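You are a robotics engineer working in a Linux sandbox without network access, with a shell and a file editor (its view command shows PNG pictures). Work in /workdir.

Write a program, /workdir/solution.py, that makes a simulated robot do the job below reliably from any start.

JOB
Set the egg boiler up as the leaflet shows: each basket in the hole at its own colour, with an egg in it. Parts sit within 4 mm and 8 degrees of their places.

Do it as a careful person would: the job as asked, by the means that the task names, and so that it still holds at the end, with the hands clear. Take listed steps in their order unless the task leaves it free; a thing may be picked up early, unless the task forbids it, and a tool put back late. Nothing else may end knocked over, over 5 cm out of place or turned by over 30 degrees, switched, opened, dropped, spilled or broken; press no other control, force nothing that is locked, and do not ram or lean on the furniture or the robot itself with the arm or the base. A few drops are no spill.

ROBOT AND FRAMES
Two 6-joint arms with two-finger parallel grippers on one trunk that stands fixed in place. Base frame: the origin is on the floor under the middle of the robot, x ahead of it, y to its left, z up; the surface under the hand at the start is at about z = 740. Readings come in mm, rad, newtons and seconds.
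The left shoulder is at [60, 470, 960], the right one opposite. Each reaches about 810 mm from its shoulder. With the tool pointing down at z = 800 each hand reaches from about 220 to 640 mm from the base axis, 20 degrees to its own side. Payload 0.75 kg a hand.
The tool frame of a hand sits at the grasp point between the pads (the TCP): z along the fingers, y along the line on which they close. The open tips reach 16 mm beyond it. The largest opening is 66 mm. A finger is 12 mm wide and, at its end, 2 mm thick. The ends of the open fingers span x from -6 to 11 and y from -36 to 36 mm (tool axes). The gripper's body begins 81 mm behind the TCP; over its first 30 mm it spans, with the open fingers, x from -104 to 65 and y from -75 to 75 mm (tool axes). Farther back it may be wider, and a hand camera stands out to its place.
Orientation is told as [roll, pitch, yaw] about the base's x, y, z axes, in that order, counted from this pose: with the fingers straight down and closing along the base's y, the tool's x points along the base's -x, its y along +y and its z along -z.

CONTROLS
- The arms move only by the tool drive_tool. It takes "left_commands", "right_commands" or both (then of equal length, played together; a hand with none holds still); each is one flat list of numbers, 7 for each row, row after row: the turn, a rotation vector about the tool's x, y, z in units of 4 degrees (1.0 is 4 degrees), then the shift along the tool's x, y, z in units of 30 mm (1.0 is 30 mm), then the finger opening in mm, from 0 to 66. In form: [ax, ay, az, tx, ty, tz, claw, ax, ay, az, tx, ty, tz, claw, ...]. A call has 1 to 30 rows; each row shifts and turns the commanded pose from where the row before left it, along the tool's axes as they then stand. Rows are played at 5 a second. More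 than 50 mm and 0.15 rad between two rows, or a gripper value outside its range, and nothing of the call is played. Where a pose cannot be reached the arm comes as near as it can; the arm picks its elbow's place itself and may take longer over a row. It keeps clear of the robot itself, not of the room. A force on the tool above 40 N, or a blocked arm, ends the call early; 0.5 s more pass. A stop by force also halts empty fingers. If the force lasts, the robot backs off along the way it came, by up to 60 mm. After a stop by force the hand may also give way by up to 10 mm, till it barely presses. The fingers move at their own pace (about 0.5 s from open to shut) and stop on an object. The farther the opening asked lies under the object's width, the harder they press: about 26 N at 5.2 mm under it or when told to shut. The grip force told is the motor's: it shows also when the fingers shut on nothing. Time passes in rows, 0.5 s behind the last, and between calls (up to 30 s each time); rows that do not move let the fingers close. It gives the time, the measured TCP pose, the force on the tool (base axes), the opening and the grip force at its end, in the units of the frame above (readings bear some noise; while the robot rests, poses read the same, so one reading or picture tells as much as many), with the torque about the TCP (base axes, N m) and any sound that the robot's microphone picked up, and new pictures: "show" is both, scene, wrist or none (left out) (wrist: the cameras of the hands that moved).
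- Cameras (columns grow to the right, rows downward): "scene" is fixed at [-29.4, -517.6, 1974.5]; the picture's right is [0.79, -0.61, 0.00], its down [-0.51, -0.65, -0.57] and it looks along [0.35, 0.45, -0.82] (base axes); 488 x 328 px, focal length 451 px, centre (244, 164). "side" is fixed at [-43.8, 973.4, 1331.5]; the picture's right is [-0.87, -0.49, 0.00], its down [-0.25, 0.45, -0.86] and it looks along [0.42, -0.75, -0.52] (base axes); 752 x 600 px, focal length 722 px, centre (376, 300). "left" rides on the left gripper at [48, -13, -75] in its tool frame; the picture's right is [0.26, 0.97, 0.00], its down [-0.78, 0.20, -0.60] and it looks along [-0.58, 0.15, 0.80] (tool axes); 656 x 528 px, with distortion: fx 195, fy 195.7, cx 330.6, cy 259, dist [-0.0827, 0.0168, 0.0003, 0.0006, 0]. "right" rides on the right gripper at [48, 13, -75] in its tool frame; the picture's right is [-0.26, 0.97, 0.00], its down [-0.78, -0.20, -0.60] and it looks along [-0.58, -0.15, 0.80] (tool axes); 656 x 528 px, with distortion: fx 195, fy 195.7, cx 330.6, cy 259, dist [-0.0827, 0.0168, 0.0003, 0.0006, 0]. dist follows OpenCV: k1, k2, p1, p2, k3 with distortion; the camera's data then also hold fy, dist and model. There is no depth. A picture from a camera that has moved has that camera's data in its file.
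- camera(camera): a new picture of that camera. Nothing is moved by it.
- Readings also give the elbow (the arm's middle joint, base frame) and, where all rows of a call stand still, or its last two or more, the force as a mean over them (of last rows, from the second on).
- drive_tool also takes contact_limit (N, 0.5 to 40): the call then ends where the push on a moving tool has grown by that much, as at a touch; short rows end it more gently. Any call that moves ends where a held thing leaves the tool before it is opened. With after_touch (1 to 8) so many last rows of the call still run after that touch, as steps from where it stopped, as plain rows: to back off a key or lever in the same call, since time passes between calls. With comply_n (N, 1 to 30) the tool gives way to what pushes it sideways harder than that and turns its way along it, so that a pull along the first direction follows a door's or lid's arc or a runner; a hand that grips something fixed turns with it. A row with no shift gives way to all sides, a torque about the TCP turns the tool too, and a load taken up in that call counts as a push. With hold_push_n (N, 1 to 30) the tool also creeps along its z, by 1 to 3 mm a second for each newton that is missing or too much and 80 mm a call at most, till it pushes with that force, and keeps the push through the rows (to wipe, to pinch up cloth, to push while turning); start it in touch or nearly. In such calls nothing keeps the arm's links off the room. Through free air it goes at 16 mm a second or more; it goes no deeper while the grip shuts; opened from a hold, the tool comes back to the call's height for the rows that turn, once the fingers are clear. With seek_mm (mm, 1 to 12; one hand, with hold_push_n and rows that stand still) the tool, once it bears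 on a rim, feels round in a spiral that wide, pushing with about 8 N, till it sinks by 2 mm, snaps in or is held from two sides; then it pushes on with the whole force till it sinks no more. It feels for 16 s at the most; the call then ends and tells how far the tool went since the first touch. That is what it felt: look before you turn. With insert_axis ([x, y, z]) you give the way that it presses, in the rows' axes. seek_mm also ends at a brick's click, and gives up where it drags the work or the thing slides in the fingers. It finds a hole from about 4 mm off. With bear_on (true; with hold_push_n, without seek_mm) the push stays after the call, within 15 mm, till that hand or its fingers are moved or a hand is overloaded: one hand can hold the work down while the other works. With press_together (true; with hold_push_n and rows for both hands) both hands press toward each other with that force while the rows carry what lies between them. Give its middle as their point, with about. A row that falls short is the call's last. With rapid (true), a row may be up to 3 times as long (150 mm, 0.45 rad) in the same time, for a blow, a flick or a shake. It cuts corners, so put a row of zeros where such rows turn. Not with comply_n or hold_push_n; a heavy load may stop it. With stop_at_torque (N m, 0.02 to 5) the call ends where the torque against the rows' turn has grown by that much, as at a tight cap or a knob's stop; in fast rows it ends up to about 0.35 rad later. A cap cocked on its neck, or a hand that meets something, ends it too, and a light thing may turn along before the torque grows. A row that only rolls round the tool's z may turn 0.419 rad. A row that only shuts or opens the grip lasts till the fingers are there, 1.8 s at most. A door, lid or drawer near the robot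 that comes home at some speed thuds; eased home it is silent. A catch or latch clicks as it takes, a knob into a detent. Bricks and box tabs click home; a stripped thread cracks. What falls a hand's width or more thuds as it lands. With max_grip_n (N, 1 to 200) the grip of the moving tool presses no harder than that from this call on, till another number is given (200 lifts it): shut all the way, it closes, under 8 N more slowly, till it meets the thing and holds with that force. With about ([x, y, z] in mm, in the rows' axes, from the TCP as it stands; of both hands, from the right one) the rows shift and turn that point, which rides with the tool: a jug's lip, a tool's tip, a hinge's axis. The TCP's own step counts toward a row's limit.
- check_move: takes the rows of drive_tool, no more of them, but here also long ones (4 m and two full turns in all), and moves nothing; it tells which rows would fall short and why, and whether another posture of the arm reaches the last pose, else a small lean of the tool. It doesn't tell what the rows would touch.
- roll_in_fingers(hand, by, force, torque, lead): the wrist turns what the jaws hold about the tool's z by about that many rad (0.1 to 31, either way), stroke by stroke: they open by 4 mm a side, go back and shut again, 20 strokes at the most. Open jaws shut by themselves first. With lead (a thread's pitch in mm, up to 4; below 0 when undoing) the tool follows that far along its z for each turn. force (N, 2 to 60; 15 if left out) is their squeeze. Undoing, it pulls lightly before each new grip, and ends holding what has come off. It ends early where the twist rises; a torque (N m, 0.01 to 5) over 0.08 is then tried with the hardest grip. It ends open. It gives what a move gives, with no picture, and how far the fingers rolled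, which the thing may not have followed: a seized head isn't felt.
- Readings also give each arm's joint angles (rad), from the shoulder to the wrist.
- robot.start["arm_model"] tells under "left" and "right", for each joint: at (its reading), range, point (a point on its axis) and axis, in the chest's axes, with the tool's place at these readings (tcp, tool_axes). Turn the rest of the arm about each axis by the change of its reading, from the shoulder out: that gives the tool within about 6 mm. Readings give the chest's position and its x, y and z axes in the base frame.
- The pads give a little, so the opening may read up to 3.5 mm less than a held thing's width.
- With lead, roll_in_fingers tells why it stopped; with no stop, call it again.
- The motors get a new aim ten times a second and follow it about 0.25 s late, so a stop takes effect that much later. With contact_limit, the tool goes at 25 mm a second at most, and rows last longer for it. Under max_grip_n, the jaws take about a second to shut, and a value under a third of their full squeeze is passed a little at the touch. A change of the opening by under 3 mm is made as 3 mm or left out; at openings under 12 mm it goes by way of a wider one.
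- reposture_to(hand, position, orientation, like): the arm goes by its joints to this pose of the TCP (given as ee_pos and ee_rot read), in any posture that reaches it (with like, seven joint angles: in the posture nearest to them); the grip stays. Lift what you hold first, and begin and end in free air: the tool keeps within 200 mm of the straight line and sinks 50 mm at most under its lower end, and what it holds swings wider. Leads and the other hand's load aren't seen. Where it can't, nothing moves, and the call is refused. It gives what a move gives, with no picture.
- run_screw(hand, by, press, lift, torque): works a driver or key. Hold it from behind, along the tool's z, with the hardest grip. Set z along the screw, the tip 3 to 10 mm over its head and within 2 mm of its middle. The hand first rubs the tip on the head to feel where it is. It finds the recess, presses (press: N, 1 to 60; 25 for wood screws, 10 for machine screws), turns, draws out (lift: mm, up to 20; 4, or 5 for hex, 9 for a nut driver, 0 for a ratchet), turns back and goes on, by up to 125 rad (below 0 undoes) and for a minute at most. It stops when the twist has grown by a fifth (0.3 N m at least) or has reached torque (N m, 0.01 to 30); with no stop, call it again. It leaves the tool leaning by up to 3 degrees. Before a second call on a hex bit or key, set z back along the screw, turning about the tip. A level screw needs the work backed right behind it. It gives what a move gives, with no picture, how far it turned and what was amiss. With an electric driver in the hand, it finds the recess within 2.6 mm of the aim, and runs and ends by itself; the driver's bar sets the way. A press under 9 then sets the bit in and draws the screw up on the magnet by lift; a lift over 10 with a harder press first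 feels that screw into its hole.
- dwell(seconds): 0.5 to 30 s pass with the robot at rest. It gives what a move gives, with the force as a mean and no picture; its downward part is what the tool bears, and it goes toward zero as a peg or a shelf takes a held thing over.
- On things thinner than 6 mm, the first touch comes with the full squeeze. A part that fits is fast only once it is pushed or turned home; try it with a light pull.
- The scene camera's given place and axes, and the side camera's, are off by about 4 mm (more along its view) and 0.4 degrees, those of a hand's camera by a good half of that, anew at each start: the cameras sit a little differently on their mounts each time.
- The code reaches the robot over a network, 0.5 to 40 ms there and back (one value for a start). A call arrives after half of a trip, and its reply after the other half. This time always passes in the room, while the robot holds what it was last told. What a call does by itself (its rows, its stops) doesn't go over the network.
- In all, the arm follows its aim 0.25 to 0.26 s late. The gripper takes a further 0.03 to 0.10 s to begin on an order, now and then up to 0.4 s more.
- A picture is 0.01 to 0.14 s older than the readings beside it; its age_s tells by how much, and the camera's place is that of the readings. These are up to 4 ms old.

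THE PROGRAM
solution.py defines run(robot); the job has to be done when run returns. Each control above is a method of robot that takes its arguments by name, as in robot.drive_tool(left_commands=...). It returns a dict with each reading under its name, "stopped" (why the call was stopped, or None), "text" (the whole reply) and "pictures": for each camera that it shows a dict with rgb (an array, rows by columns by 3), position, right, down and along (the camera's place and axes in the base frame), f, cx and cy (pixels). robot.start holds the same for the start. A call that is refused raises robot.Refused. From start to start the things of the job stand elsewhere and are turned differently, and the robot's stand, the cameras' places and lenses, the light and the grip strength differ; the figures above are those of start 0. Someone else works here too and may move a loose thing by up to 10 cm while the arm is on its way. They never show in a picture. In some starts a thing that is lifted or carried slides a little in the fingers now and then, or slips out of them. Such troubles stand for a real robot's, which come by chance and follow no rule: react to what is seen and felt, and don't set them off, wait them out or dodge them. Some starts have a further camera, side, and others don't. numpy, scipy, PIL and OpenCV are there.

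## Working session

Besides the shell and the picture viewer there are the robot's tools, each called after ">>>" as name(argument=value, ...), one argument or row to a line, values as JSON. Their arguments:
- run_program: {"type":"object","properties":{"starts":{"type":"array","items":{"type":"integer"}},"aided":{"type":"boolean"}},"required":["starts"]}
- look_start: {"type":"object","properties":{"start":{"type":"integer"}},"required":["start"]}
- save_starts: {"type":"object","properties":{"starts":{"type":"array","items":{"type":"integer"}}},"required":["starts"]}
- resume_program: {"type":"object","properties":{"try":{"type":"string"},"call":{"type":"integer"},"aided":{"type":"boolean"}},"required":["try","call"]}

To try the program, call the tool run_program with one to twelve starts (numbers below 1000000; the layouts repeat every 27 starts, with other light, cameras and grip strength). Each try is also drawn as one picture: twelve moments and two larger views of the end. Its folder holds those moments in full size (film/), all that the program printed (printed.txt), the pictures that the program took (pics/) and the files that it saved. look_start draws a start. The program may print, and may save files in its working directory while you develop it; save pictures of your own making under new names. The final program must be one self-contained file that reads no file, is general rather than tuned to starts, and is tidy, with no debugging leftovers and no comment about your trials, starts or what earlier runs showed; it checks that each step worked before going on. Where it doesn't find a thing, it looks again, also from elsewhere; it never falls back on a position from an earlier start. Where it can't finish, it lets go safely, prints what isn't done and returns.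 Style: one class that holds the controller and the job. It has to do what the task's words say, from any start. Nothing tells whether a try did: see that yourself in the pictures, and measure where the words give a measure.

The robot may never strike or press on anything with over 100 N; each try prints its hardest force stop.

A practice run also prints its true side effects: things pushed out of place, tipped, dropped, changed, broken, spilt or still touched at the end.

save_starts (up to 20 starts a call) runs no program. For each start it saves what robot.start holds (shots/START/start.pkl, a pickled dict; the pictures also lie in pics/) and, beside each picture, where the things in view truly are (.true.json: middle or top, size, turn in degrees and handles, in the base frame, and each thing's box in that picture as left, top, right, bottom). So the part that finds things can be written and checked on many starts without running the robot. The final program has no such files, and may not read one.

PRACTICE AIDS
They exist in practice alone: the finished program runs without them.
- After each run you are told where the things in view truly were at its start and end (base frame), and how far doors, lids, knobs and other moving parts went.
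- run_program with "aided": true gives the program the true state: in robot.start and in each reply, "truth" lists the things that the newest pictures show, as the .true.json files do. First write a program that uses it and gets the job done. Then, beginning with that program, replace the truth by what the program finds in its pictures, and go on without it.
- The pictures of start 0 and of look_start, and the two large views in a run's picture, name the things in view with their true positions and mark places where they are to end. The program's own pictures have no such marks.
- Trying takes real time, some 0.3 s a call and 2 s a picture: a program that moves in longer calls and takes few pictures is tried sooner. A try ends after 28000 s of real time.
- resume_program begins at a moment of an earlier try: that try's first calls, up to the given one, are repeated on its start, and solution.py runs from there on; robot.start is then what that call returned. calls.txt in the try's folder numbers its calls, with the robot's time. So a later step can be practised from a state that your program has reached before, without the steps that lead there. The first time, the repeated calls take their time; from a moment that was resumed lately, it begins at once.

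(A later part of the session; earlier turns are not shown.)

```bash
cd /workdir && cat src/10_geometry.py src/20_shapes.py src/25_grasps.py
```

```text
"""Sets up the egg boiler: pan, rack, six baskets at their colours, an egg in each.

Lengths are in mm and angles in rad. A pose is a 4 x 4 matrix; the frame of a part
has its origin in the middle of its foot and z up.
"""
from collections import Counter
from types import SimpleNamespace as Record

import cv2
import numpy as np
from scipy.linalg import block_diag
from scipy.spatial import ConvexHull
from scipy.spatial.transform import Rotation

TABLE = 740.0
UP = np.array([0.0, 0.0, 1.0])
DOWN = np.diag([-1.0, 1.0, -1.0])
DEG = np.pi / 180

HANDS = ("left", "right")
SHOULDER = {"left": np.array([60.0, 470.0, 960.0]), "right": np.array([60.0, -470.0, 960.0])}
JOINT_SIGN = {"left": np.array([-1.0, 1, 1, -1, 1, -1]), "right": np.ones(6)}
UPPER_ARM, FOREARM, HAND = np.array([59.55, 0.0, 300.0]), 300.0, 199.75
JOINT_LOW = np.array([-2.0, -1.2, 0.46, -1.75, 0.22, -2.93])
JOINT_HIGH = np.array([2.0, 1.21, 2.9, 1.75, 2.10, 2.93])


# ------------------------------------------------------------------ poses and kinematics

def unit(v):
    return v / np.maximum(np.linalg.norm(v, axis=-1, keepdims=True), 1e-9)


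def ramp(value, low, high):
    return np.clip((value - low) / (high - low), 0, 1)


def turn(axis, angle):
    """Rotation matrices about the x, y or z axis (0, 1, 2), for one angle or many."""
    angle = np.asarray(angle, float)
    i, j = (axis + 1) % 3, (axis + 2) % 3
    R = np.zeros(angle.shape + (3, 3))
    R[..., axis, axis] = 1
    R[..., i, i] = R[..., j, j] = np.cos(angle)
    R[..., j, i] = np.sin(angle)
    R[..., i, j] = -np.sin(angle)
    return R


def pose(R=np.eye(3), p=(0.0, 0.0, 0.0)):
    p = np.asarray(p, float)
    T = np.zeros(np.broadcast_shapes(R.shape[:-2], p.shape[:-1]) + (4, 4))
    T[..., :3, :3], T[..., :3, 3], T[..., 3, 3] = R, p, 1
    return T


def standing(x, y, yaw=0.0, z=TABLE):
    return pose(turn(2, yaw), np.stack(np.broadcast_arrays(x, y, z), -1))


def inverse(T):
    R = np.swapaxes(T[..., :3, :3], -1, -2)
    return pose(R, -(R @ T[..., :3, 3:])[..., 0])


def apply(T, points):
    return points @ np.swapaxes(T[..., :3, :3], -1, -2) + T[..., None, :3, 3]


def spot(T, point):
    return T[..., :3, :3] @ np.asarray(point, float) + T[..., :3, 3]


def shifted(T, offset):
    return pose(T[..., :3, :3], T[..., :3, 3] + offset)


def nudged(T, step):
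    """T shifted by step[:3] and turned about its own origin by step[3:], in its parent's axes."""
    return pose(Rotation.from_rotvec(step[3:]).as_matrix() @ T[:3, :3], T[:3, 3] + step[:3])


def difference(A, B):
    """The step that nudges B into A."""
    return np.r_[A[:3, 3] - B[:3, 3], Rotation.from_matrix(A[:3, :3] @ B[:3, :3].T).as_rotvec()]


def transport(lever):
    """How a small step of a pose moves another pose that rides on it, lever away."""
    return np.block([[np.eye(3), np.cross(np.eye(3), lever).T], [np.zeros((3, 3)), np.eye(3)]])


def yaw_of(T):
    return np.arctan2(T[1, 0] - T[0, 1], T[0, 0] + T[1, 1])


def tilt_of(T):
    return np.arccos(np.clip(T[..., 2, 2], -1, 1))


def lattice(*axes):
    return np.stack(np.meshgrid(*axes, indexing="ij"), -1).reshape(-1, len(axes)).astype(float)


def arm_chain(hand, q):
    """Tool pose, joint axes and points on these axes, for one posture or many."""
    waist = turn(2, q[..., 0])
    fore = waist @ turn(1, q[..., 1] + q[..., 2])
    rolled = fore @ turn(2, q[..., 3])
    tool = rolled @ turn(1, q[..., 4]) @ turn(2, q[..., 5])
    elbow = SHOULDER[hand] + waist @ turn(1, q[..., 1]) @ UPPER_ARM
    wrist = elbow + FOREARM * fore[..., 2]
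    shoulder = np.broadcast_to(SHOULDER[hand], elbow.shape)
    axes = np.stack([waist[..., 2], waist[..., 1], waist[..., 1], fore[..., 2], rolled[..., 1], tool[..., 2]], -2)
    points = np.stack([shoulder, shoulder, elbow, wrist, wrist, wrist], -2)
    return pose(tool, wrist + HAND * tool[..., 2]), axes, points


def forward(hand, q):
    return arm_chain(hand, q)[0]


def backward(hand, T):
    """Elbow-up joint angles for one tool pose or many; beyond reach the arm is straight."""
    w = T[..., :3, 3] - HAND * T[..., :3, 2] - SHOULDER[hand]
    length, kink = np.linalg.norm(UPPER_ARM), np.arctan2(UPPER_ARM[0], UPPER_ARM[2])
    bend = np.arccos(np.clip(((w * w).sum(-1) - length ** 2 - FOREARM ** 2) / (2 * length * FOREARM), -1, 1))
    waist = np.arctan2(w[..., 1], w[..., 0])
    lift = (np.arctan2(np.hypot(w[..., 0], w[..., 1]), w[..., 2])
            - np.arctan2(FOREARM * np.sin(bend), length + FOREARM * np.cos(bend)))
    M = np.swapaxes(turn(2, waist) @ turn(1, lift + bend), -1, -2) @ T[..., :3, :3]
    return np.stack([waist, lift - kink, bend + kink, np.arctan2(M[..., 1, 2], M[..., 0, 2]),
                     tilt_of(M), np.arctan2(M[..., 2, 1], -M[..., 2, 0])], -1)


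def joint_margin(q):
    return np.minimum(q - JOINT_LOW, JOINT_HIGH - q).min(-1)


def stretch_of(q):
    """How nearly the arm is straight, from 0 to 1."""
    return ramp(q[..., 2], 0.75, 0.45)


def paced(hand, postures, stride):
    """Postures along a polyline, one a row and at most stride apart; closer at its ends and at full stretch."""
    postures = np.array(postures)
    fine = np.concatenate([np.linspace(a, b, 12) for a, b in zip(postures, postures[1:])])
    tools = forward(hand, fine)
    moves = inverse(tools[:-1]) @ tools[1:]
    effort = np.max([np.linalg.norm(moves[:, :3, 3], axis=1), 230 * Rotation.from_matrix(moves[:, :3, :3]).magnitude(),
                     200 * np.abs(np.diff(fine, axis=0)).max(1)], 0)
    done = np.r_[0, np.cumsum(effort * (1 + 1.5 * stretch_of(fine[1:])) + 1e-9)]
    count = int(done[-1] / stride + min(2.0, done[-1] / 4)) + 1
    speeds = np.minimum(np.minimum(np.arange(1, count + 1), np.arange(count, 0, -1)), 3)
    marks = done[-1] * np.cumsum(speeds) / speeds.sum()
    return np.stack([np.interp(marks, done, angles) for angles in fine.T], -1)


# ------------------------------------------------------------------ shapes

def ring(radius, z, x=0.0, y=0.0, n=32):
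    a = np.arange(n) * 2 * np.pi / n
    return np.c_[x + radius * np.cos(a), y + radius * np.sin(a), np.full(n, z)]


def oblong(hx, hy, z, x=0.0, y=0.0, radius=0.0):
    """Corners of a level rectangle, counter-clockwise, rounded by radius."""
    corners = []
    for k, (sx, sy) in enumerate(((1, 1), (-1, 1), (-1, -1), (1, -1))):
        for a in (k + np.linspace(0, 1, 4 if radius else 1)) * np.pi / 2:
            corners.append([x + sx * (hx - radius) + radius * np.cos(a), y + sy * (hy - radius) + radius * np.sin(a), z])
    return np.array(corners)


def block(hx, hy, z0, z1, x=0.0, y=0.0, radius=0.0):
    levels = [(0.0, 1.0), (0.3, 0.3), (1.0, 0.0)] if radius else [(0.0, 0.0)]
    return np.vstack([oblong(hx - inset * radius, hy - inset * radius, z, x, y, (1 - inset) * radius)
                      for rise, inset in levels for z in (z0 + rise * radius, z1 - rise * radius)])


def edge_pieces(starts, ends, outward, face_a, face_b, colour, step=6.0):
    """Cuts edges into short pieces. A piece shows when just one of its two faces does."""
    counts = np.ceil(np.linalg.norm(ends - starts, axis=1) / step).astype(int)
    i = np.repeat(np.arange(len(starts)), counts)
    span = (ends - starts)[i] / counts[i, None]
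    middle = starts[i] + span * (np.concatenate([np.arange(n) for n in counts]) + 0.5)[:, None]
    return Record(middle=middle, span=span, outward=unit(outward)[i], face_a=face_a[i], face_b=face_b[i], colour=colour)


def solid(points, colour=None, mouth=None):
    """A convex body. With a colour its outline is looked for; mouth is the half size of an open top."""
    hull = ConvexHull(points)
    planes, face = np.unique(np.round(hull.equations, 5), axis=0, return_inverse=True)
    face = face.ravel()
    i, k = np.nonzero((hull.neighbors > np.arange(len(face))[:, None]) & (face[hull.neighbors] != face[:, None]))
    a, b = planes[face[i]], planes[face[hull.neighbors[i, k]]]
    edges = edge_pieces(points[hull.simplices[i, (k + 1) % 3]], points[hull.simplices[i, (k + 2) % 3]],
                        (a + b)[:, :3], a, b, colour)
    low, high = points.min(0), points.max(0)
    return Record(planes=planes, edges=edges, mouth=mouth, centre=(low + high) / 2, half=(high - low) / 2,
                  corners=points[hull.vertices], wire=np.vstack([points[hull.vertices], edges.middle]))


def drawn(loop, colour, hole=False):
    """The border of a flat patch, or of a hole in one, counter-clockwise as seen."""
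    ends = np.roll(loop, -1, 0)
    normal = unit(np.cross(loop, ends).sum(0))
    face = np.tile(np.r_[normal, -normal @ loop[0]], (len(loop), 1))
    never = np.tile([0.0, 0.0, 0.0, -1.0], (len(loop), 1))
    return edge_pieces(loop, ends, np.cross(ends - loop, normal) * (-1 if hole else 1), face, never, colour)


def turned(profile, x=0.0, y=0.0, n=32):
    return np.vstack([ring(radius, z, x, y, n) for radius, z in profile])


def walls(inner_low, inner_high, thickness):
    """Four walls around a hollow that is given by its lower and upper rectangle."""
    inner = np.stack([inner_low, inner_high])
    corners = np.concatenate([inner, inner + thickness * np.sign(inner) * [1, 1, 0]])
    return [solid(corners[:, [k, k - 1]].reshape(-1, 3)) for k in range(4)]


def shape(solids, patches=(), bulk=None):
    """solids and patches tell how a thing looks, bulk what room it takes."""
    edges = [s.edges for s in solids if s.edges.colour] + list(patches)
    corners = np.vstack([body.corners for body in bulk or solids])
    for part in edges:
        part.telling = part.colour != "steel" and part.middle[:, 2].min() > 68
    return Record(solids=solids, edges=edges, bulk=bulk or solids, corners=corners, half=-corners[:, :2].min(0))


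SEATS = {"red": (-1, 1), "yellow": (0, 1), "green": (1, 1), "blue": (-1, -1), "white": (0, -1), "purple": (1, -1)}
HOLE_X, HOLE_Y = 63.0, 34.0
CUP_X, CUP_Y, CUP_FLOOR = 66.0, 33.0, 3.9
BOILER_FLOOR, PAN_FLOOR, BASKET_FLOOR = 20.0, 4.0, 4.0
EGG_LENGTH, EGG_RADIUS, EGG_WAIST = 56.0, 21.5, 25.5


def boiler_shape():
    marks = [drawn(oblong(20.3, 7.4, 68.2, HOLE_X * i, 86 * j), colour) for colour, (i, j) in SEATS.items()]
    label = oblong(118, 26.5, 96.1, 0, 34.2)[:, [0, 2, 1]] * [1, -1, 1]
    bulk = walls(oblong(107, 74.5, 0), oblong(107, 74.5, 68), np.array([18, 21.5, 0]))
    return shape([solid(block(124.8, 95.7, 0.5, 68), "black", mouth=(107, 74.5))],
                 marks + [drawn(label, "black", hole=True)], bulk)


def pan_shape():
    rim = oblong(105.3, 72.8, 69.4, radius=5)
    return shape([solid(np.vstack([oblong(101, 68.5, 0, radius=5), rim]), mouth=(105, 72.5))],
                 [drawn(rim, "steel"), drawn(oblong(97, 64.6, 4.4), "steel")],
                 walls(oblong(99.5, 67, 0), oblong(104.5, 72, 70), 1.5))


def rack_shape():
    holes = [drawn(ring(25.8, 15, HOLE_X * i, HOLE_Y * j), "steel", hole=True) for i, j in SEATS.values()]
    plate, stem = solid(block(98, 65.5, 0, 15)), solid(block(12, 2, 15, 70))
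    return shape([plate, stem, solid(block(17.8, 5.8, 70, 92, radius=2), "black")],
                 holes + [drawn(oblong(98, 65.5, 15), "steel")], [plate, stem, solid(block(18, 6, 70, 92))])


def basket_shape(colour):
    profile = ((22, 0), (25, 20.9))
    stem = solid(block(5, 1, 18, 76, y=24.5))
    tab = solid(block(10.85, 5.8, 76.4, 102, y=29, radius=2.5), colour)
    return shape([solid(turned(profile), colour, mouth=(25, 25)), stem, tab],
                 [drawn(ring(25, 20.9), colour)],
                 [solid(turned(profile, n=16)), stem, solid(block(11, 6, 76, 102, y=29))])


def egg_shape():
    def profile(n):
        a = np.linspace(0.08, np.pi - 0.08, n)
        return np.c_[21.4 * np.sin(a) * (1 + 0.12 * np.cos(a)), EGG_LENGTH / 2 * (1 - np.cos(a))]

    return shape([solid(turned(profile(19), n=28), "egg")], bulk=[solid(turned(profile(9), n=12))])


def flat_shape():
    cups = [solid(turned(((29, 3), (25.2, 19)), CUP_X * i, CUP_Y * j, 16), mouth=(25, 25)) for i, j in SEATS.values()]
    rims = [drawn(ring(25.3, 19, CUP_X * i, CUP_Y * j), "white") for i, j in SEATS.values()]
    return shape([solid(block(97.3, 63.3, 0, 3))] + cups, rims + [drawn(oblong(97.3, 63.3, 3), "white")])


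def leaflet_shape():
    sheet = np.array([[-210, -96, 3], [210, -96, 3], [210, 50, 263], [-210, 50, 263.0]])
    return shape([solid(np.vstack([sheet, oblong(210, 96, 0)]))], [drawn(sheet, "paper")])


SHAPES = {"boiler": boiler_shape(), "pan": pan_shape(), "rack": rack_shape(), "egg": egg_shape(),
          "flat": flat_shape(), "leaflet": leaflet_shape(), **{colour: basket_shape(colour) for colour in SEATS}}


def finger(side, sections, colour=None):
    """Part of a shut finger, from cross-sections (z, least x, most x, inner y, outer y)."""
    return solid(np.array([[x, side * y, z] for z, *xy in sections for x in xy[:2] for y in xy[2:]]), colour)


FINGER_TIP = [(16.3, -1.7, 8.0, 0.3, 2.3), (-38, -20.9, 18.7, 5.5, 27.2)]
FINGER_ROOT = [FINGER_TIP[1], (-51, -24, 29, 4, 27.5), (-60, -23, 28, 4, 27.5), (-81, -16, 21, 4, 27.5)]
FINGERS = {side: shape([finger(side, FINGER_TIP, "black"), finger(side, FINGER_ROOT)]) for side in (-1, 1)}
PALM = [solid(block(24, 75, -112, -80)), solid(block(26, 26, -225, -112)),
        solid(np.array([[x, y, z] for x, z in ((-104, -126), (-94, -103), (-55, -120), (-20, -125), (-20, -150), (-65, -150))
                        for y in (-24.0, 24.0)]))]
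LENS_BOX = {hand: solid(np.array([[x, y + dy, z] for x, z in ((24, -90), (24, -82), (56, -66), (69, -82), (53, -96))
                                  for dy in (-13.0, 13.0)]))
            for hand, y in (("left", -14), ("right", 14))}
PAD_X, FINGER_END = 3.0, 16.3
PLATFORM = solid(block(300, 700, 700, 835, x=-80))


def gripper(hand, opening):
    """The bodies of a hand, each with its pose in the tool frame."""
    fingers = [(body, pose(p=(0, side * opening / 2, 0))) for side in FINGERS for body in FINGERS[side].solids]
    return fingers + [(body, np.eye(4)) for body in PALM + [LENS_BOX[hand]]]


def distance_to(body, points):
    """A lower bound of the distance from a convex body; below zero inside it."""
    planes = body.planes.astype(np.float32)
    flat = points.reshape(-1, 3).astype(np.float32)
    return (planes[:, :3] @ flat.T + planes[:, 3:]).max(0).reshape(points.shape[:-1])


def clearance(bodies, tools, obstacles, enough, floor=TABLE):
    """For each tool pose, the least gap (up to enough) between the tool's bodies and the room."""
    least = np.full(len(tools), float(enough))
    for body, place in bodies:
        T = tools @ place
        least = np.minimum(least, apply(T, body.corners)[..., 2].min(1) - floor)
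        centres, radius = spot(T, body.centre), np.linalg.norm(body.half)
        for other, where in obstacles:
            back = inverse(where)
            near = np.flatnonzero((distance_to(other, apply(back, centres)) - radius < least) & (least > -4))
            if len(near):
                relative = back @ T[near]
                gap = np.minimum(distance_to(other, apply(relative, body.corners)).min(1),
                                 distance_to(body, apply(inverse(relative), other.wire)).min(1))
                least[near] = np.minimum(least[near], gap)
    return least


# ------------------------------------------------------------------ how parts rest and how they are held

def spins(count, span=360):
    return standing(0, 0, np.arange(count) * span * DEG / count, 0)


def holds(point, width, cost, azimuths, pitches, leans=(0,), depth=7.3):
    """Tool poses in a part's frame that pinch it at a point, depth behind the fingertips."""
    pad = pose(p=(-PAD_X, 0, depth - FINGER_END))
    return [Record(pose=pose(turn(2, a * DEG) @ turn(0, lean * DEG) @ turn(1, p * DEG) @ DOWN, point) @ pad,
                   width=width, cost=cost + 0.5 * (lean / 12) ** 2)
            for a in azimuths for p in pitches for lean in leans]


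def egg_at(tilt, height):
    return pose(turn(1, tilt * DEG), height * UP) @ pose(p=-EGG_LENGTH / 2 * UP)


GRASPS = {
    "pan": [grasp for side in (-1, 1) for grasp in holds((0, side * 72, 63), 3, 0, (0, 180), range(-45, 46, 15))],
    "rack": holds((0, 0, 81), 12, 0, (0, 180), range(-45, 46, 15)) + holds((0, 0, 81), 36, 1, (90, 270), range(-45, 46, 15)),
    "basket": holds((0, 29, 89), 12, 0, (0, 180), range(-60, 61, 10)) + holds((0, 29, 89), 22, 0.5, (90, 270), range(-60, 61, 10)),
    "egg": holds((0, 0, EGG_WAIST + 0.5), 43, 0, (0,), range(-110, 111, 10), (-5, 0, 5), depth=4.5),
}
SQUEEZE = {"pan": 200, "rack": 200, "basket": 200, "egg": 10}
WEIGHT = {"pan": 0.25, "rack": 0.12, "basket": 0.02, "egg": 0.06}
CONTENTS = {"boiler": ("pan", "rack", "basket", "egg"), "pan": ("rack", "basket", "egg"), "rack": ("basket", "egg"),
            "basket": ("egg",), "flat": ("egg",)}
FLOORS = {"boiler": BOILER_FLOOR, "pan": PAN_FLOOR, "basket": BASKET_FLOOR, "flat": CUP_FLOOR}
WOBBLE = {"pan": 2.0, "rack": 0.3, "basket": 0.1, "egg": 0.7}
EGG_LYING = egg_at(97, 21.3)

# The poses that each part may have in the boiler's frame once it is set up.
HOMES = {"pan": shifted(spins(2), BOILER_FLOOR * UP), "rack": shifted(spins(2), (BOILER_FLOOR + PAN_FLOOR) * UP),
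         **{colour: standing(HOLE_X * i, HOLE_Y * j, [np.pi * (j < 0)], BOILER_FLOOR + PAN_FLOOR) for colour, (i, j) in SEATS.items()}}
HOMES["egg"] = shifted(np.concatenate([HOMES[colour] for colour in SEATS]), BASKET_FLOOR * UP)

# For each kind: the mesh of the search in mm, the height of a point that shows its colour, and its poses at rest.
SEARCH = {
    "boiler": (14, 30, spins(36)), "leaflet": (24, 100, spins(45)[29:40]), "pan": (14, 30, spins(18, 180)),
    "rack": (12, 15, spins(20, 180)), "flat": (12, 10, spins(20, 180)), "basket": (5, 18, spins(36)),
    "egg": (5, 25, np.concatenate([spins(1), spins(6, 180) @ EGG_LYING])),
}
```

```bash
cd /workdir && cat src/30_image.py src/50_belief.py
```

```text
# ------------------------------------------------------------------ pictures

TABLE_RGB = np.array([136.0, 156.0, 132.0])
HUES = {"red": (2, 11, 0.45), "egg": (30, 9, 0.28), "yellow": (52, 8, 0.47), "green": (128, 20, 0.42),
        "blue": (220, 16, 0.4), "purple": (268, 18, 0.3)}
ROUNDS = ((1.0, 0.2), (0.3, 0.05), (0.05, 0.01))
ARM_RADIUS = 48.0


def project(lens, camera, points):
    """Pixel places of points, and whether each lies in the picture."""
    local = (points - camera[:3, 3]) @ camera[:3, :3]
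    depth = np.maximum(local[..., 2], 1.0)
    x, y = local[..., 0] / depth, local[..., 1] / depth
    k1, k2, p1, p2, k3 = lens.dist
    r2 = x * x + y * y
    gain = 1 + r2 * (k1 + r2 * (k2 + r2 * k3))
    u = lens.fx * (x * gain + 2 * p1 * x * y + p2 * (r2 + 2 * x * x)) + lens.cx - 0.5
    v = lens.fy * (y * gain + p1 * (r2 + 2 * y * y) + 2 * p2 * x * y) + lens.cy - 0.5
    return np.stack([u, v], -1), (local[..., 2] > 10) & (u > 3) & (u < lens.width - 4) & (v > 3) & (v < lens.height - 4)


def sample(image, pixels):
    flat = np.clip(pixels, -1e3, 1e4).astype(np.float32).reshape(-1, 2)
    grid = np.pad(flat, ((0, 1024 - len(flat) % 1024), (0, 0))).reshape(-1, 1024, 2)
    values = cv2.remap(image, grid, None, cv2.INTER_LINEAR, borderMode=cv2.BORDER_REPLICATE)
    return values.reshape((-1,) + image.shape[2:])[:len(flat)].reshape(pixels.shape[:-1] + image.shape[2:])


def colour_maps(rgb):
    """For each colour, how much each pixel of a white-balanced picture looks like it (0 to 1)."""
    hue, saturation, value = cv2.split(cv2.cvtColor(rgb, cv2.COLOR_RGB2HSV))

    def tinted(centre, width, least):
        off = np.abs((hue - centre + 180) % 360 - 180)
        return ramp(off, width + 6, width) * ramp(saturation, least * 0.7, least * 1.1) * ramp(value, 15, 35)

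    maps = {name: tinted(*spec) for name, spec in HUES.items()}
    red, green, blue = cv2.split(rgb)
    maps["table"] = ramp(np.maximum(red, blue) / (green + 1), 0.95, 0.905) * ramp(saturation, 0.45, 0.33) * ramp(value, 40, 70)
    plain = ramp(saturation, 0.4, 0.28) * (1 - maps["table"])
    maps["steel"] = plain * ramp(value, 25, 50)
    maps["white"] = plain * ramp(value, 70, 110)
    maps["paper"] = maps["white"] * ramp(blue - red, 10, 2) * ramp(saturation, 0.2, 0.15)
    maps["black"] = np.maximum(ramp(value, 60, 40), plain * ramp(value, 125, 85))
    return maps


def hidden_by(body, T, eye, points, margin):
    """Which points a convex body at pose T, grown by margin, hides from the eye."""
    start = (eye - T[:3, 3]) @ T[:3, :3]
    rays = (points - eye) @ T[:3, :3]
    length = np.linalg.norm(rays, axis=1)
    rays = rays / length[:, None]
    ahead = body.centre - start
    along = np.clip(rays @ ahead, 0, length)
    near = np.linalg.norm(ahead - rays * along[:, None], axis=1) < np.linalg.norm(body.half) + margin
    hidden = np.zeros(len(points), bool)
    if near.any():
        rays, length = rays[near], length[near]
        slope = rays @ body.planes[:, :3].T + 1e-12
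        reach = (margin - body.planes[:, :3] @ start - body.planes[:, 3]) / slope
        enter = np.where(slope < 0, reach, 0).max(1)
        leave = np.where(slope > 0, reach, np.inf).min(1)
        blocked = (enter < leave) & (enter < length - 1)
        if body.mouth:
            entry = start + rays * enter[:, None] - body.centre
            through_mouth = (entry[:, 2] > body.half[2] + margin - 0.01) & (np.abs(entry[:, :2]) < body.mouth).all(1)
            blocked &= ~(through_mouth & (leave > length - 2))
        hidden[near] = blocked
    return hidden


def showing(edges, T, eye):
    """Which pieces of an edge set are turned so that they make an edge for the eye."""
    local = np.r_[(eye - T[:3, 3]) @ T[:3, :3], 1.0]
    return (edges.face_a @ local > 0) != (edges.face_b @ local > 0)


def edge_candidates(view, edges, reach, keep=4):
    """Offsets along the edges' normals at which the picture has an edge, and how well each suits."""
    pixels, normals, colours = edges.pixels, edges.normals, edges.colours
    steps = np.arange(-reach - 2, reach + 2.25, 0.5)
    line = pixels[:, None] + normals[:, None] * steps[:, None]
    aside = normals[:, None, ::-1] * [1, -1]
    profile = sum(sample(view.tone, line + k * aside) for k in (-1, 0, 1)) / 3
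    slope = np.linalg.norm(profile[:, 2:] - profile[:, :-2], axis=2)
    own = np.zeros(line.shape[:2])
    for colour in set(colours):
        own[colours == colour] = sample(view.maps[colour], line[colours == colour])
    before, here, after = slope[:, 2:-4], slope[:, 3:-3], slope[:, 4:-2]
    quality = ((here >= before) & (here > after)) * here ** 2 / (here ** 2 + 0.4 ** 2)
    quality *= (0.15 + 0.85 * own[:, :-8]) * (1 - 0.7 * own[:, 8:])
    offset = steps[4:-4] + 0.25 * np.clip((after - before) / np.maximum(2 * here - before - after, 1e-6), -1, 1)
    best = np.argsort(-quality, axis=1)[:, :keep]
    return np.take_along_axis(offset, best, 1), np.take_along_axis(quality, best, 1)


def in_sight(view, items, points, owners, arm_radius):
    """Which points are hidden neither by the items nor by an arm. owners index into items."""
    eye = view.camera[:3, 3]
    rays, length = unit(points - eye), np.linalg.norm(points - eye, axis=1)
    balls = view.arm_points - eye
    along = rays @ balls.T
    free = ~(((balls ** 2).sum(1) - along ** 2 < arm_radius ** 2) & (along > 0) & (along < length[:, None])).any(1)
    for k, (_, look, T) in enumerate(items):
        for body in look.solids:
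            for chosen, margin in ((free & (owners != k), 1.5), (free & (owners == k), -0.3)):
                if chosen.any():
                    free[chosen] = ~hidden_by(body, T, eye, points[chosen], margin)
    return free


def outline(view, items, wanted, arms=True):
    """The pieces of edge that a view should show of the wanted items, and how a shift moves each across itself."""
    parts = []
    for k in wanted:
        _, look, T = items[k]
        for edges in look.edges:
            on = showing(edges, T, view.camera[:3, 3])
            parts.append((apply(T, edges.middle[on]), edges.span[on] @ T[:3, :3].T, edges.outward[on] @ T[:3, :3].T,
                          np.full(on.sum(), k), np.full(on.sum(), edges.colour), np.full(on.sum(), edges.telling)))
    columns = [np.concatenate(column) for column in zip(*parts)]
    keep = project(view.lens, view.camera, columns[0])[1]
    keep[keep] = in_sight(view, items, columns[0][keep], columns[3][keep], ARM_RADIUS * arms)
    points, spans, outward, owners, colours, telling = (column[keep] for column in columns)
    pixels = project(view.lens, view.camera, points)[0]
    slopes = np.stack([project(view.lens, view.camera, points + 0.01 * axis)[0] - pixels for axis in np.eye(3)], -1) / 0.01
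    tangents = np.einsum("nij,nj->ni", slopes, spans)
    normals = unit(tangents)[:, ::-1] * [1, -1]
    normals *= np.sign(np.einsum("ni,nij,nj->n", normals, slopes, outward))[:, None]
    return Record(points=points, pixels=pixels, normals=normals, colours=colours, owners=owners, telling=telling,
                  pulls=np.einsum("ni,nij->nj", normals, slopes),
                  weights=np.minimum(1, np.linalg.norm(tangents, axis=1) / 5))


def search_reach(rows, prior, share):
    """How many pixels to either side an edge may lie."""
    return int(np.clip(2.5 * share * np.sqrt(((rows @ prior) * rows).sum(1).max(initial=0)), 4, 28))


def align(rows, weights, offsets, quality, prior, moved, shares):
    """One round of a robust fit of edges that have several candidates each.

    rows tell how the state moves each edge; it has already moved from its prior mean by moved.
    Gives the further step, the new covariance and how well each edge was found.
    """
    spread = np.sqrt(np.maximum(((rows @ prior) * rows).sum(1), 0))
    step = np.zeros_like(moved)
    for share in np.geomspace(*shares, 7):
        blur = np.hypot(np.minimum(share * spread, 15), 1.0 + share)
        votes = quality * np.exp(-0.5 * ((offsets - (rows @ step)[:, None]) / blur[:, None]) ** 2)
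        found = votes.sum(1) / (votes.sum(1) + 0.15)
        measured = (votes * offsets).sum(1) / (votes.sum(1) + 1e-12) + rows @ moved
        weighted = rows.T * (found * weights / blur ** 2)
        posterior = np.linalg.solve(np.eye(len(prior)) + prior @ (weighted @ rows), prior)
        step = posterior @ (weighted @ measured) - moved
    votes = (quality * np.exp(-0.5 * (offsets - (rows @ step)[:, None]) ** 2)).sum(1)
    return step, (posterior + posterior.T) / 2, votes / (votes + 0.15)


def agreement(found, weights, telling):
    """How well a thing's edges were found, from 0 to about 0.85. Its handle or marks have to agree as well."""
    whole = weights @ found / (weights.sum() + 1e-9)
    return min(whole, 0.1 + ((weights * telling) @ found + whole) / (weights @ telling + 1))


def contrast(view, edges, moves, margin):
    """For each move of the edges, how much more of their colour lies just inside them than just outside."""
    score = np.zeros(len(moves))
    for colour in set(edges.colours):
        own = np.flatnonzero(edges.colours == colour)
        some = own[::len(own) // 40 + 1]
        weights = edges.weights[some] * edges.weights[own].sum() / edges.weights[some].sum()
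        for side in (-1, 1):
            points = edges.points[some] + side * margin * unit(edges.pulls[some])
            pixels, inside = project(view.lens, view.camera, apply(moves, points))
            score -= side * ((sample(view.maps[colour], pixels) - 0.5) * inside) @ weights
    return score


# ------------------------------------------------------------------ the controller and the job

ARM_DOUBT = np.r_[np.array([0.6, 0.5, 0.5, 2.5, 2.5, 2.5]) * DEG, 8, 8, 4, 0.3 * DEG, 0.3 * DEG, 0]
SAG = np.array([0, 2.8, 1.6, 15, 11, 0]) * 1e-3
FRICTION = np.array([1.5, 12, 5.5, 2.2, 2.2, 2.5]) * 1e-3
PARKED = np.array([0.0, -0.45, 1.7, 0.0, 1.55, 0.0])
LANDMARKS = ("boiler", "pan", "rack", "red", "yellow", "green", "blue", "purple")
LOOKOUTS = [lattice(x, (170, 370, 570, -20, -190, -360), TABLE) for x in (460, 660, 310)]
REGRIP_COST = 2.5
LIMITS = {"moves": 9, "touch-ups": 3, "searches": 6}
SEATED = np.array([8.0, 4.5, 7 * DEG, 30 * DEG])
EXACT = {"rack": np.array([2.0, 4.5, 7 * DEG, 30 * DEG]), "basket": np.array([3.3, 4.5, 7 * DEG, 5 * DEG])}
SINK = {"pan": 2.5, "rack": 1.0, "basket": 0.0, "egg": 1.0}
CLOSE_ABOVE, BEARING, STRAIN, SHUT = 24.0, 7.0, 4.5, 1.0
GOOD_MATCH, POOR_MATCH, NO_MATCH = 0.55, 0.45, 0.3


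def doubt(across, height, tilt, yaw):
    """The covariance of a pose, from standard deviations in mm and degrees."""
    return np.diag([across, across, height, tilt * DEG, tilt * DEG, yaw * DEG]) ** 2


AT_REST, ADRIFT = doubt(4, 0.3, 0.3, 6), doubt(5, 5, 8, 8)


class EggBoilerJob:
    """Tracks the parts and the errors of arms and cameras in one Kalman filter, and does the job.

    A step that does not work out raises a RuntimeError; the job is then planned anew from what is seen.
    """

    def __init__(self, robot):
        self.robot = robot
        self.reading = robot.start
        self.covariance = np.zeros((0, 0))
        self.arms, self.cameras, self.things, self.tries = {}, {}, {}, Counter()
        for hand in HANDS:
            self.arms[hand] = Record(slot=self.add_slot(np.diag(ARM_DOUBT) ** 2), error=np.zeros(12), load=None, opening=66.0,
                                     goal=self.joints(hand), pictured=self.joints(hand), aim=None, anchored=False,
                                     drag=np.zeros(6), trim=np.zeros(6))
        for name, picture in robot.start["pictures"].items():
            axes = np.column_stack([picture["right"], picture["down"], picture["along"]])
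            mount = pose(Rotation.from_matrix(axes).as_matrix(), picture["position"])
            if name in HANDS:
                mount = inverse(self.read_tool(name)) @ mount
            spread = doubt(1.5, 2, 0.2, 0.2) if name in HANDS else doubt(5, 5, 0.4, 0.4)
            self.cameras[name] = Record(slot=self.add_slot(spread), pose=mount, gain=1.0, oriented=name not in HANDS)
        self.jitter = Record(slot=self.add_slot(np.zeros((6, 6))), pose=np.eye(4))
        for name in [*LANDMARKS, *(f"egg {k + 1}" for k in range(len(SEATS))), "flat", "white", "leaflet"]:
            look = name.split()[0]
            self.things[name] = Record(name=name, kind="basket" if name in SEATS else look, shape=SHAPES[look],
                                       slot=self.add_slot(np.zeros((6, 6))), pose=None, lost=True, holder=None,
                                       missed=False, vague=False, shown=0.0, match=0.0)

    # -------------------------------------------------------------- belief

    def add_slot(self, covariance):
        size = len(self.covariance)
        self.covariance = np.pad(self.covariance, (0, len(covariance)))
        self.covariance[size:, size:] = covariance
        return slice(size, size + len(covariance))

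    def believe(self, item, T, covariance):
        """Starts the estimate of a pose afresh."""
        item.pose, item.lost, item.missed = T, False, False
        self.covariance[item.slot] = self.covariance[:, item.slot] = 0
        self.loosen(item, covariance)

    def loosen(self, item, covariance):
        self.covariance[item.slot, item.slot] += covariance

    def correct(self, step):
        for arm in self.arms.values():
            arm.error = arm.error + step[arm.slot]
        for item in [*self.cameras.values(), self.jitter, *self.known()]:
            item.pose = nudged(item.pose, step[item.slot])

    def known(self, kind=None):
        return [thing for thing in self.things.values() if not thing.lost and kind in (None, thing.kind)]

    def where(self, thing):
        return self.tool(thing.holder) @ thing.pose if thing.holder else thing.pose

    def covers(self, thing, points, margin=0.0):
        """Which points lie over or under a thing."""
        return (np.abs(apply(inverse(self.where(thing)), points)[:, :2]) < thing.shape.half + margin).all(1)

    def contents(self, base):
        """The things that stand in another one."""
        return [thing for thing in self.things.values()
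                if thing.kind in CONTENTS.get(base.kind, ()) and thing.pose is not None and base.pose is not None
                and not thing.holder and self.covers(base, thing.pose[None, :3, 3])[0]]

    def relocate(self, thing, T, covariance):
        """Believes a thing to be elsewhere, and what stands in it to have gone along."""
        for content in [] if thing.holder else self.contents(thing):
            self.believe(content, T @ inverse(thing.pose) @ content.pose, doubt(2, 0.5, 0.5, 2))
        self.believe(thing, T, covariance)

    def jostle(self, thing, covariance):
        """Allows that a thing has been pushed, along with what stands in it."""
        G = np.zeros((len(self.covariance), 6))
        for rider in [thing, *self.contents(thing)]:
            G[rider.slot] = transport((rider.pose - thing.pose)[:3, 3])
        self.covariance += G @ covariance @ G.T

    def assume(self, thing, T, covariance, base=None):
        """Takes it as measured that a thing has the pose T, which rides on the thing base if there is one."""
        H, P = np.zeros((6, len(self.covariance))), self.covariance
        H[:, thing.slot] = np.eye(6)
        if base:
            H[:, base.slot] = -transport((T - base.pose)[:3, 3])
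        gain = P @ H.T @ np.linalg.inv(H @ P @ H.T + covariance)
        self.correct(gain @ difference(T, thing.pose))
        self.covariance = P - gain @ H @ P

    def floor_under(self, thing, points):
        """The height at which a thing would stand at each of these points."""
        heights = np.full(len(points), TABLE)
        for base in self.known():
            if base.kind in FLOORS and thing.kind in CONTENTS[base.kind] and not base.holder:
                heights = np.maximum(heights, self.covers(base, points) * (base.pose[2, 3] + FLOORS[base.kind]))
        return heights

    def resting(self, thing, T, within=4.5):
        """The pose T set flat on what is under it, or None if it is far from that."""
        floor = self.floor_under(thing, T[None, :3, 3])[0]
        return standing(*T[:2, 3], yaw_of(T), floor) if abs(T[2, 3] - floor) < within and tilt_of(T) < 1.6 * within * DEG else None

    def level(self, thing, within=4.5):
        """Takes a thing that seems to stand nearly flat to stand quite so."""
        T = self.resting(thing, thing.pose, within)
        if T is not None:
            self.assume(thing, T, AT_REST + doubt(100, 0, 0, 100))

    def homes(self, thing):
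        return self.things["boiler"].pose @ HOMES[thing.name.split()[0]]

    def misfit(self, thing):
        """How far a part is from its place in the boiler: across, in height, in tilt and in turn."""
        off = min(inverse(self.homes(thing)) @ self.where(thing), key=lambda T: np.hypot(*T[:2, 3]) + abs(yaw_of(T)))
        return np.abs([np.hypot(*off[:2, 3]), off[2, 3], tilt_of(off), yaw_of(off) * (thing.kind != "egg")])

    def seated(self, thing, tolerance=SEATED):
        loose = thing.kind in GRASPS and not (thing.lost or thing.holder or self.things["boiler"].lost)
        return loose and (self.misfit(thing) < tolerance).all()

    @staticmethod
    def slack(thing, share):
        """The covariance of a held part's sliding and swivelling between the pads."""
        wobble = WOBBLE[thing.kind] * DEG
        G = transport(thing.pose[:3, 3] - (PAD_X, 0, 10)) * share * np.array([1, 0.1, 1, wobble, 2 * DEG, wobble / 2])
        return G @ G.T

    def age(self):
        """Lets the belief allow for what may have changed since the last picture."""
        for hand, arm in self.arms.items():
            q = self.joints(hand)
            stretched = abs(stretch_of(q) - stretch_of(arm.pictured))
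            share = min(np.abs(q - arm.pictured).max(), 0.5) + stretched * (80 * np.linalg.norm(arm.error[3:5])) ** 2
            self.loosen(arm, np.diag(0.015 * ARM_DOUBT) ** 2 + share * block_diag(np.zeros((6, 6)), doubt(1, 0.3, 0.03, 0.07)))
            arm.pictured = q
        for thing in self.known():
            push = doubt(0.4, 0.01, 0.01, 25 / thing.shape.half.max())
            if thing.holder:
                self.loosen(thing, self.slack(thing, 0.4))
            elif any(np.linalg.norm((self.tool(hand) - thing.pose)[:3, 3]) < 180 for hand in HANDS):
                self.jostle(thing, push)
                if self.seated(thing):
                    home = min(self.homes(thing), key=lambda T: np.linalg.norm(T - thing.pose))
                    free_turn = doubt(0, 1, 1, 1e4 * (thing.kind in ("basket", "egg")))
                    if thing.kind == "egg":
                        home = pose(thing.pose[:3, :3], home[:3, 3])
                    self.assume(thing, home, 60 * push + free_turn, self.things["boiler"])

    def read_tool(self, hand):
        R = Rotation.from_euler("xyz", self.reading[hand + "_ee_rot"]).as_matrix() @ DOWN
        return pose(R, self.reading[hand + "_ee_pos"])

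    def joints(self, hand):
        return np.delete(self.reading[hand + "_joint angles"], 2) * JOINT_SIGN[hand]

    def width(self, hand):
        return self.reading[hand + "_gripper_width"]

    def footing(self, hand):
        """How the whole arm stands off its nominal place."""
        shoulder = pose(p=SHOULDER[hand])
        return nudged(shoulder, self.arms[hand].error[6:]) @ inverse(shoulder)

    def tool(self, hand, q=None):
        """The true tool pose at the joint readings q (the present ones if left out)."""
        q = self.joints(hand) if q is None else q
        return self.footing(hand) @ forward(hand, q + self.arms[hand].error[:6])

    def posture(self, hand, T):
        """The joint readings at which the tool truly has the pose T."""
        return backward(hand, inverse(self.footing(hand)) @ T) - self.arms[hand].error[:6]

    def near_posture(self, hand, T, like):
        """A posture within the joints' range for the tool pose T; at the end of its reach the tool leans."""
        tip = pose(p=self.tip(hand))
        for _ in range(60):
            q = self.posture(hand, T)
            if q[2] > JOINT_LOW[2]:
                break
            lean = 0.005 * unit(np.cross(T[:3, 2], T[:3, 3] - SHOULDER[hand]))
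            T = nudged(T @ tip, np.r_[0, 0, 0, lean]) @ inverse(tip)
        q[5] = like[5] + (q[5] - like[5] + np.pi) % (2 * np.pi) - np.pi
        return np.clip(q, JOINT_LOW - 0.04, JOINT_HIGH + 0.025)

    def tip(self, hand):
        """The point that has to be led exactly, in the tool frame: between the pads, or the foot of the load."""
        load = self.arms[hand].load
        return load.pose[:3, 3] if load else np.array([PAD_X, 0, 10])

    # -------------------------------------------------------------- tracking

    def develop(self, name, picture):
        """A view: a picture, white-balanced on the table top, with its colour maps and the robot's readings."""
        rgb = np.asarray(picture["rgb"], np.float32)
        lens = Record(fx=picture["f"], fy=picture.get("fy", picture["f"]), cx=picture["cx"], cy=picture["cy"],
                      dist=picture.get("dist", np.zeros(5)), width=rgb.shape[1],
                      height=rgb.shape[0] * (0.86 if name in HANDS else 1))
        view = Record(name=name, lens=lens, jitter=np.eye(4), postures={hand: self.joints(hand) for hand in HANDS},
                      widths={hand: self.width(hand) for hand in HANDS})
        self.situate(view)
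        pixels, inside = project(lens, view.camera, lattice(range(260, 800, 10), range(-450, 750, 10), TABLE))
        colours = sample(rgb, pixels)[inside]
        greenish = colours[(colours[:, 1] > 0.54 * (colours[:, 0] + colours[:, 2])) & (colours[:, 1] > 50)]
        camera = self.cameras[name]
        if len(greenish) > 100:
            camera.gain = (TABLE_RGB / np.median(greenish, 0)).astype(np.float32)
        rgb = cv2.GaussianBlur(rgb * camera.gain, (0, 0), 0.6)
        view.tone, view.maps = np.sqrt(rgb + 4), colour_maps(rgb)
        return view

    def situate(self, view):
        """Notes in a view where its camera and the robot's parts are believed to have been."""
        view.tools, view.robot, bends = {}, [], []
        for hand, q in view.postures.items():
            T = view.tools[hand] = self.tool(hand, q) @ (view.jitter if hand == view.name else np.eye(4))
            for side, look in FINGERS.items():
                watched = hand == view.name and self.arms[hand].opening > 0
                view.robot.append((None, Record(solids=look.solids, edges=look.edges if watched else []),
                                   T @ pose(p=(0, side * view.widths[hand] / 2, 0))))
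            if hand != view.name:
                view.robot.append((None, Record(solids=PALM + [LENS_BOX[hand]], edges=[]), T))
            bends.append([SHOULDER[hand] - 130 * UP, *arm_chain(hand, q)[2][1:4]])
        view.arm_points = np.linspace(np.array(bends)[:, :-1], np.array(bends)[:, 1:], 8).reshape(-1, 3)
        view.camera = view.tools.get(view.name, np.eye(4)) @ self.cameras[view.name].pose

    def scenery(self, view, but=None):
        """All that a view may show, as (thing or None, shape, pose)."""
        return [(thing, thing.shape, view.tools.get(thing.holder, np.eye(4)) @ thing.pose)
                for thing in self.known() if thing is not but] + view.robot

    def sensitivity(self, view, thing):
        """How the state moves a thing (None: the camera's fingers) as a view shows it, as a twist."""
        def twist(origin, R=np.eye(3)):
            return np.block([[R, np.cross(origin, R.T).T], [np.zeros((3, 3)), R]])

        def of_arm(hand):
            G = np.zeros((6, len(self.covariance)))
            if hand in HANDS:
                arm = self.arms[hand]
                _, axes, points = arm_chain(hand, view.postures[hand] + arm.error[:6])
                G[:, arm.slot] = np.hstack([np.vstack([np.cross(points, axes).T, axes.T]), twist(SHOULDER[hand])])
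                if hand == view.name:
                    G[:, self.jitter.slot] = twist(view.tools[hand][:3, 3], view.tools[hand][:3, :3])
            return G

        def of_item(item, hand):
            G, parent = of_arm(hand), view.tools.get(hand, np.eye(4))
            G[:, item.slot] = twist((parent @ item.pose)[:3, 3], parent[:3, :3])
            return G

        moved = of_item(thing, thing.holder) if thing else of_arm(view.name)
        return moved - of_item(self.cameras[view.name], view.name)

    def track(self, view, rounds=ROUNDS):
        """Fits the belief to the edges in a view. Notes for each thing how much of it shows, and how well."""
        self.believe(self.jitter, view.jitter, doubt(0.4, 0.4, 0.1, 0.1))
        self.situate(view)
        things = self.known()
        prior, moved = self.covariance, np.zeros(len(self.covariance))
        trust = np.ones(len(self.scenery(view)))
        for shares in rounds if things else ():
            items = self.scenery(view)
            edges = outline(view, items, [k for k, item in enumerate(items) if item[1] is not SHAPES["leaflet"]])
            screws = np.c_[edges.pulls, np.cross(edges.points, edges.pulls)]
            rows = np.zeros((len(screws), len(prior)))
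            for k in set(edges.owners):
                rows[edges.owners == k] = screws[edges.owners == k] @ self.sensitivity(view, items[k][0])
            candidates = edge_candidates(view, edges, search_reach(rows, prior, shares[0]))
            step, self.covariance, found = align(rows, edges.weights * trust[edges.owners], *candidates, prior, moved, shares)
            self.correct(step)
            moved, view.jitter = moved + step, self.jitter.pose
            self.situate(view)
            for k, thing in enumerate(things):
                weights = edges.weights * (edges.owners == k)
                thing.shown, thing.match = weights.sum(), agreement(found, weights, edges.telling)
                trust[k] = ramp(thing.match, 0.15, 0.35)
            view.edges, view.found = edges, found  # DEBUG
        for thing in things:
            if thing.shown > 20:
                thing.missed = thing.match < (GOOD_MATCH if thing.missed else NO_MATCH)

    def fit(self, thing, T, prior, views):
        """Fits one thing's pose to the edges in some views, which may disagree a little. The belief stays as it is."""
        joint = block_diag(prior, np.eye(3 * len(views)) * (len(views) > 1) * 0.7)
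        moved = np.zeros(len(joint))
        for shares in ROUNDS:
            parts = []
            for view, own, offset in zip(views, np.eye(len(views)), moved[6:].reshape(-1, 3)):
                parent = view.tools.get(thing.holder, np.eye(4))
                edges = outline(view, [(thing, thing.shape, parent @ shifted(T, offset))] + self.scenery(view, thing), [0])
                pulls = edges.pulls @ parent[:3, :3]
                rows = np.c_[pulls, np.cross(apply(inverse(parent), edges.points) - T[:3, 3], pulls), np.kron(own, pulls)]
                candidates = edge_candidates(view, edges, search_reach(rows, joint, shares[0]))
                parts.append((rows, edges.weights, edges.telling, *candidates))
            rows, weights, telling, offsets, quality = (np.concatenate(column) for column in zip(*parts))
            step, _, found = align(rows, weights, offsets, quality, joint, moved, shares)
            T, moved = nudged(T, step[:6]), moved + step
        close = (quality * np.exp(-2 * (offsets - (rows @ step)[:, None]) ** 2)).max(1)
        return Record(pose=T, prior=prior, shown=weights.sum(), match=agreement(found, weights, telling),
                      closeness=weights @ close / (weights.sum() + 1))
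```

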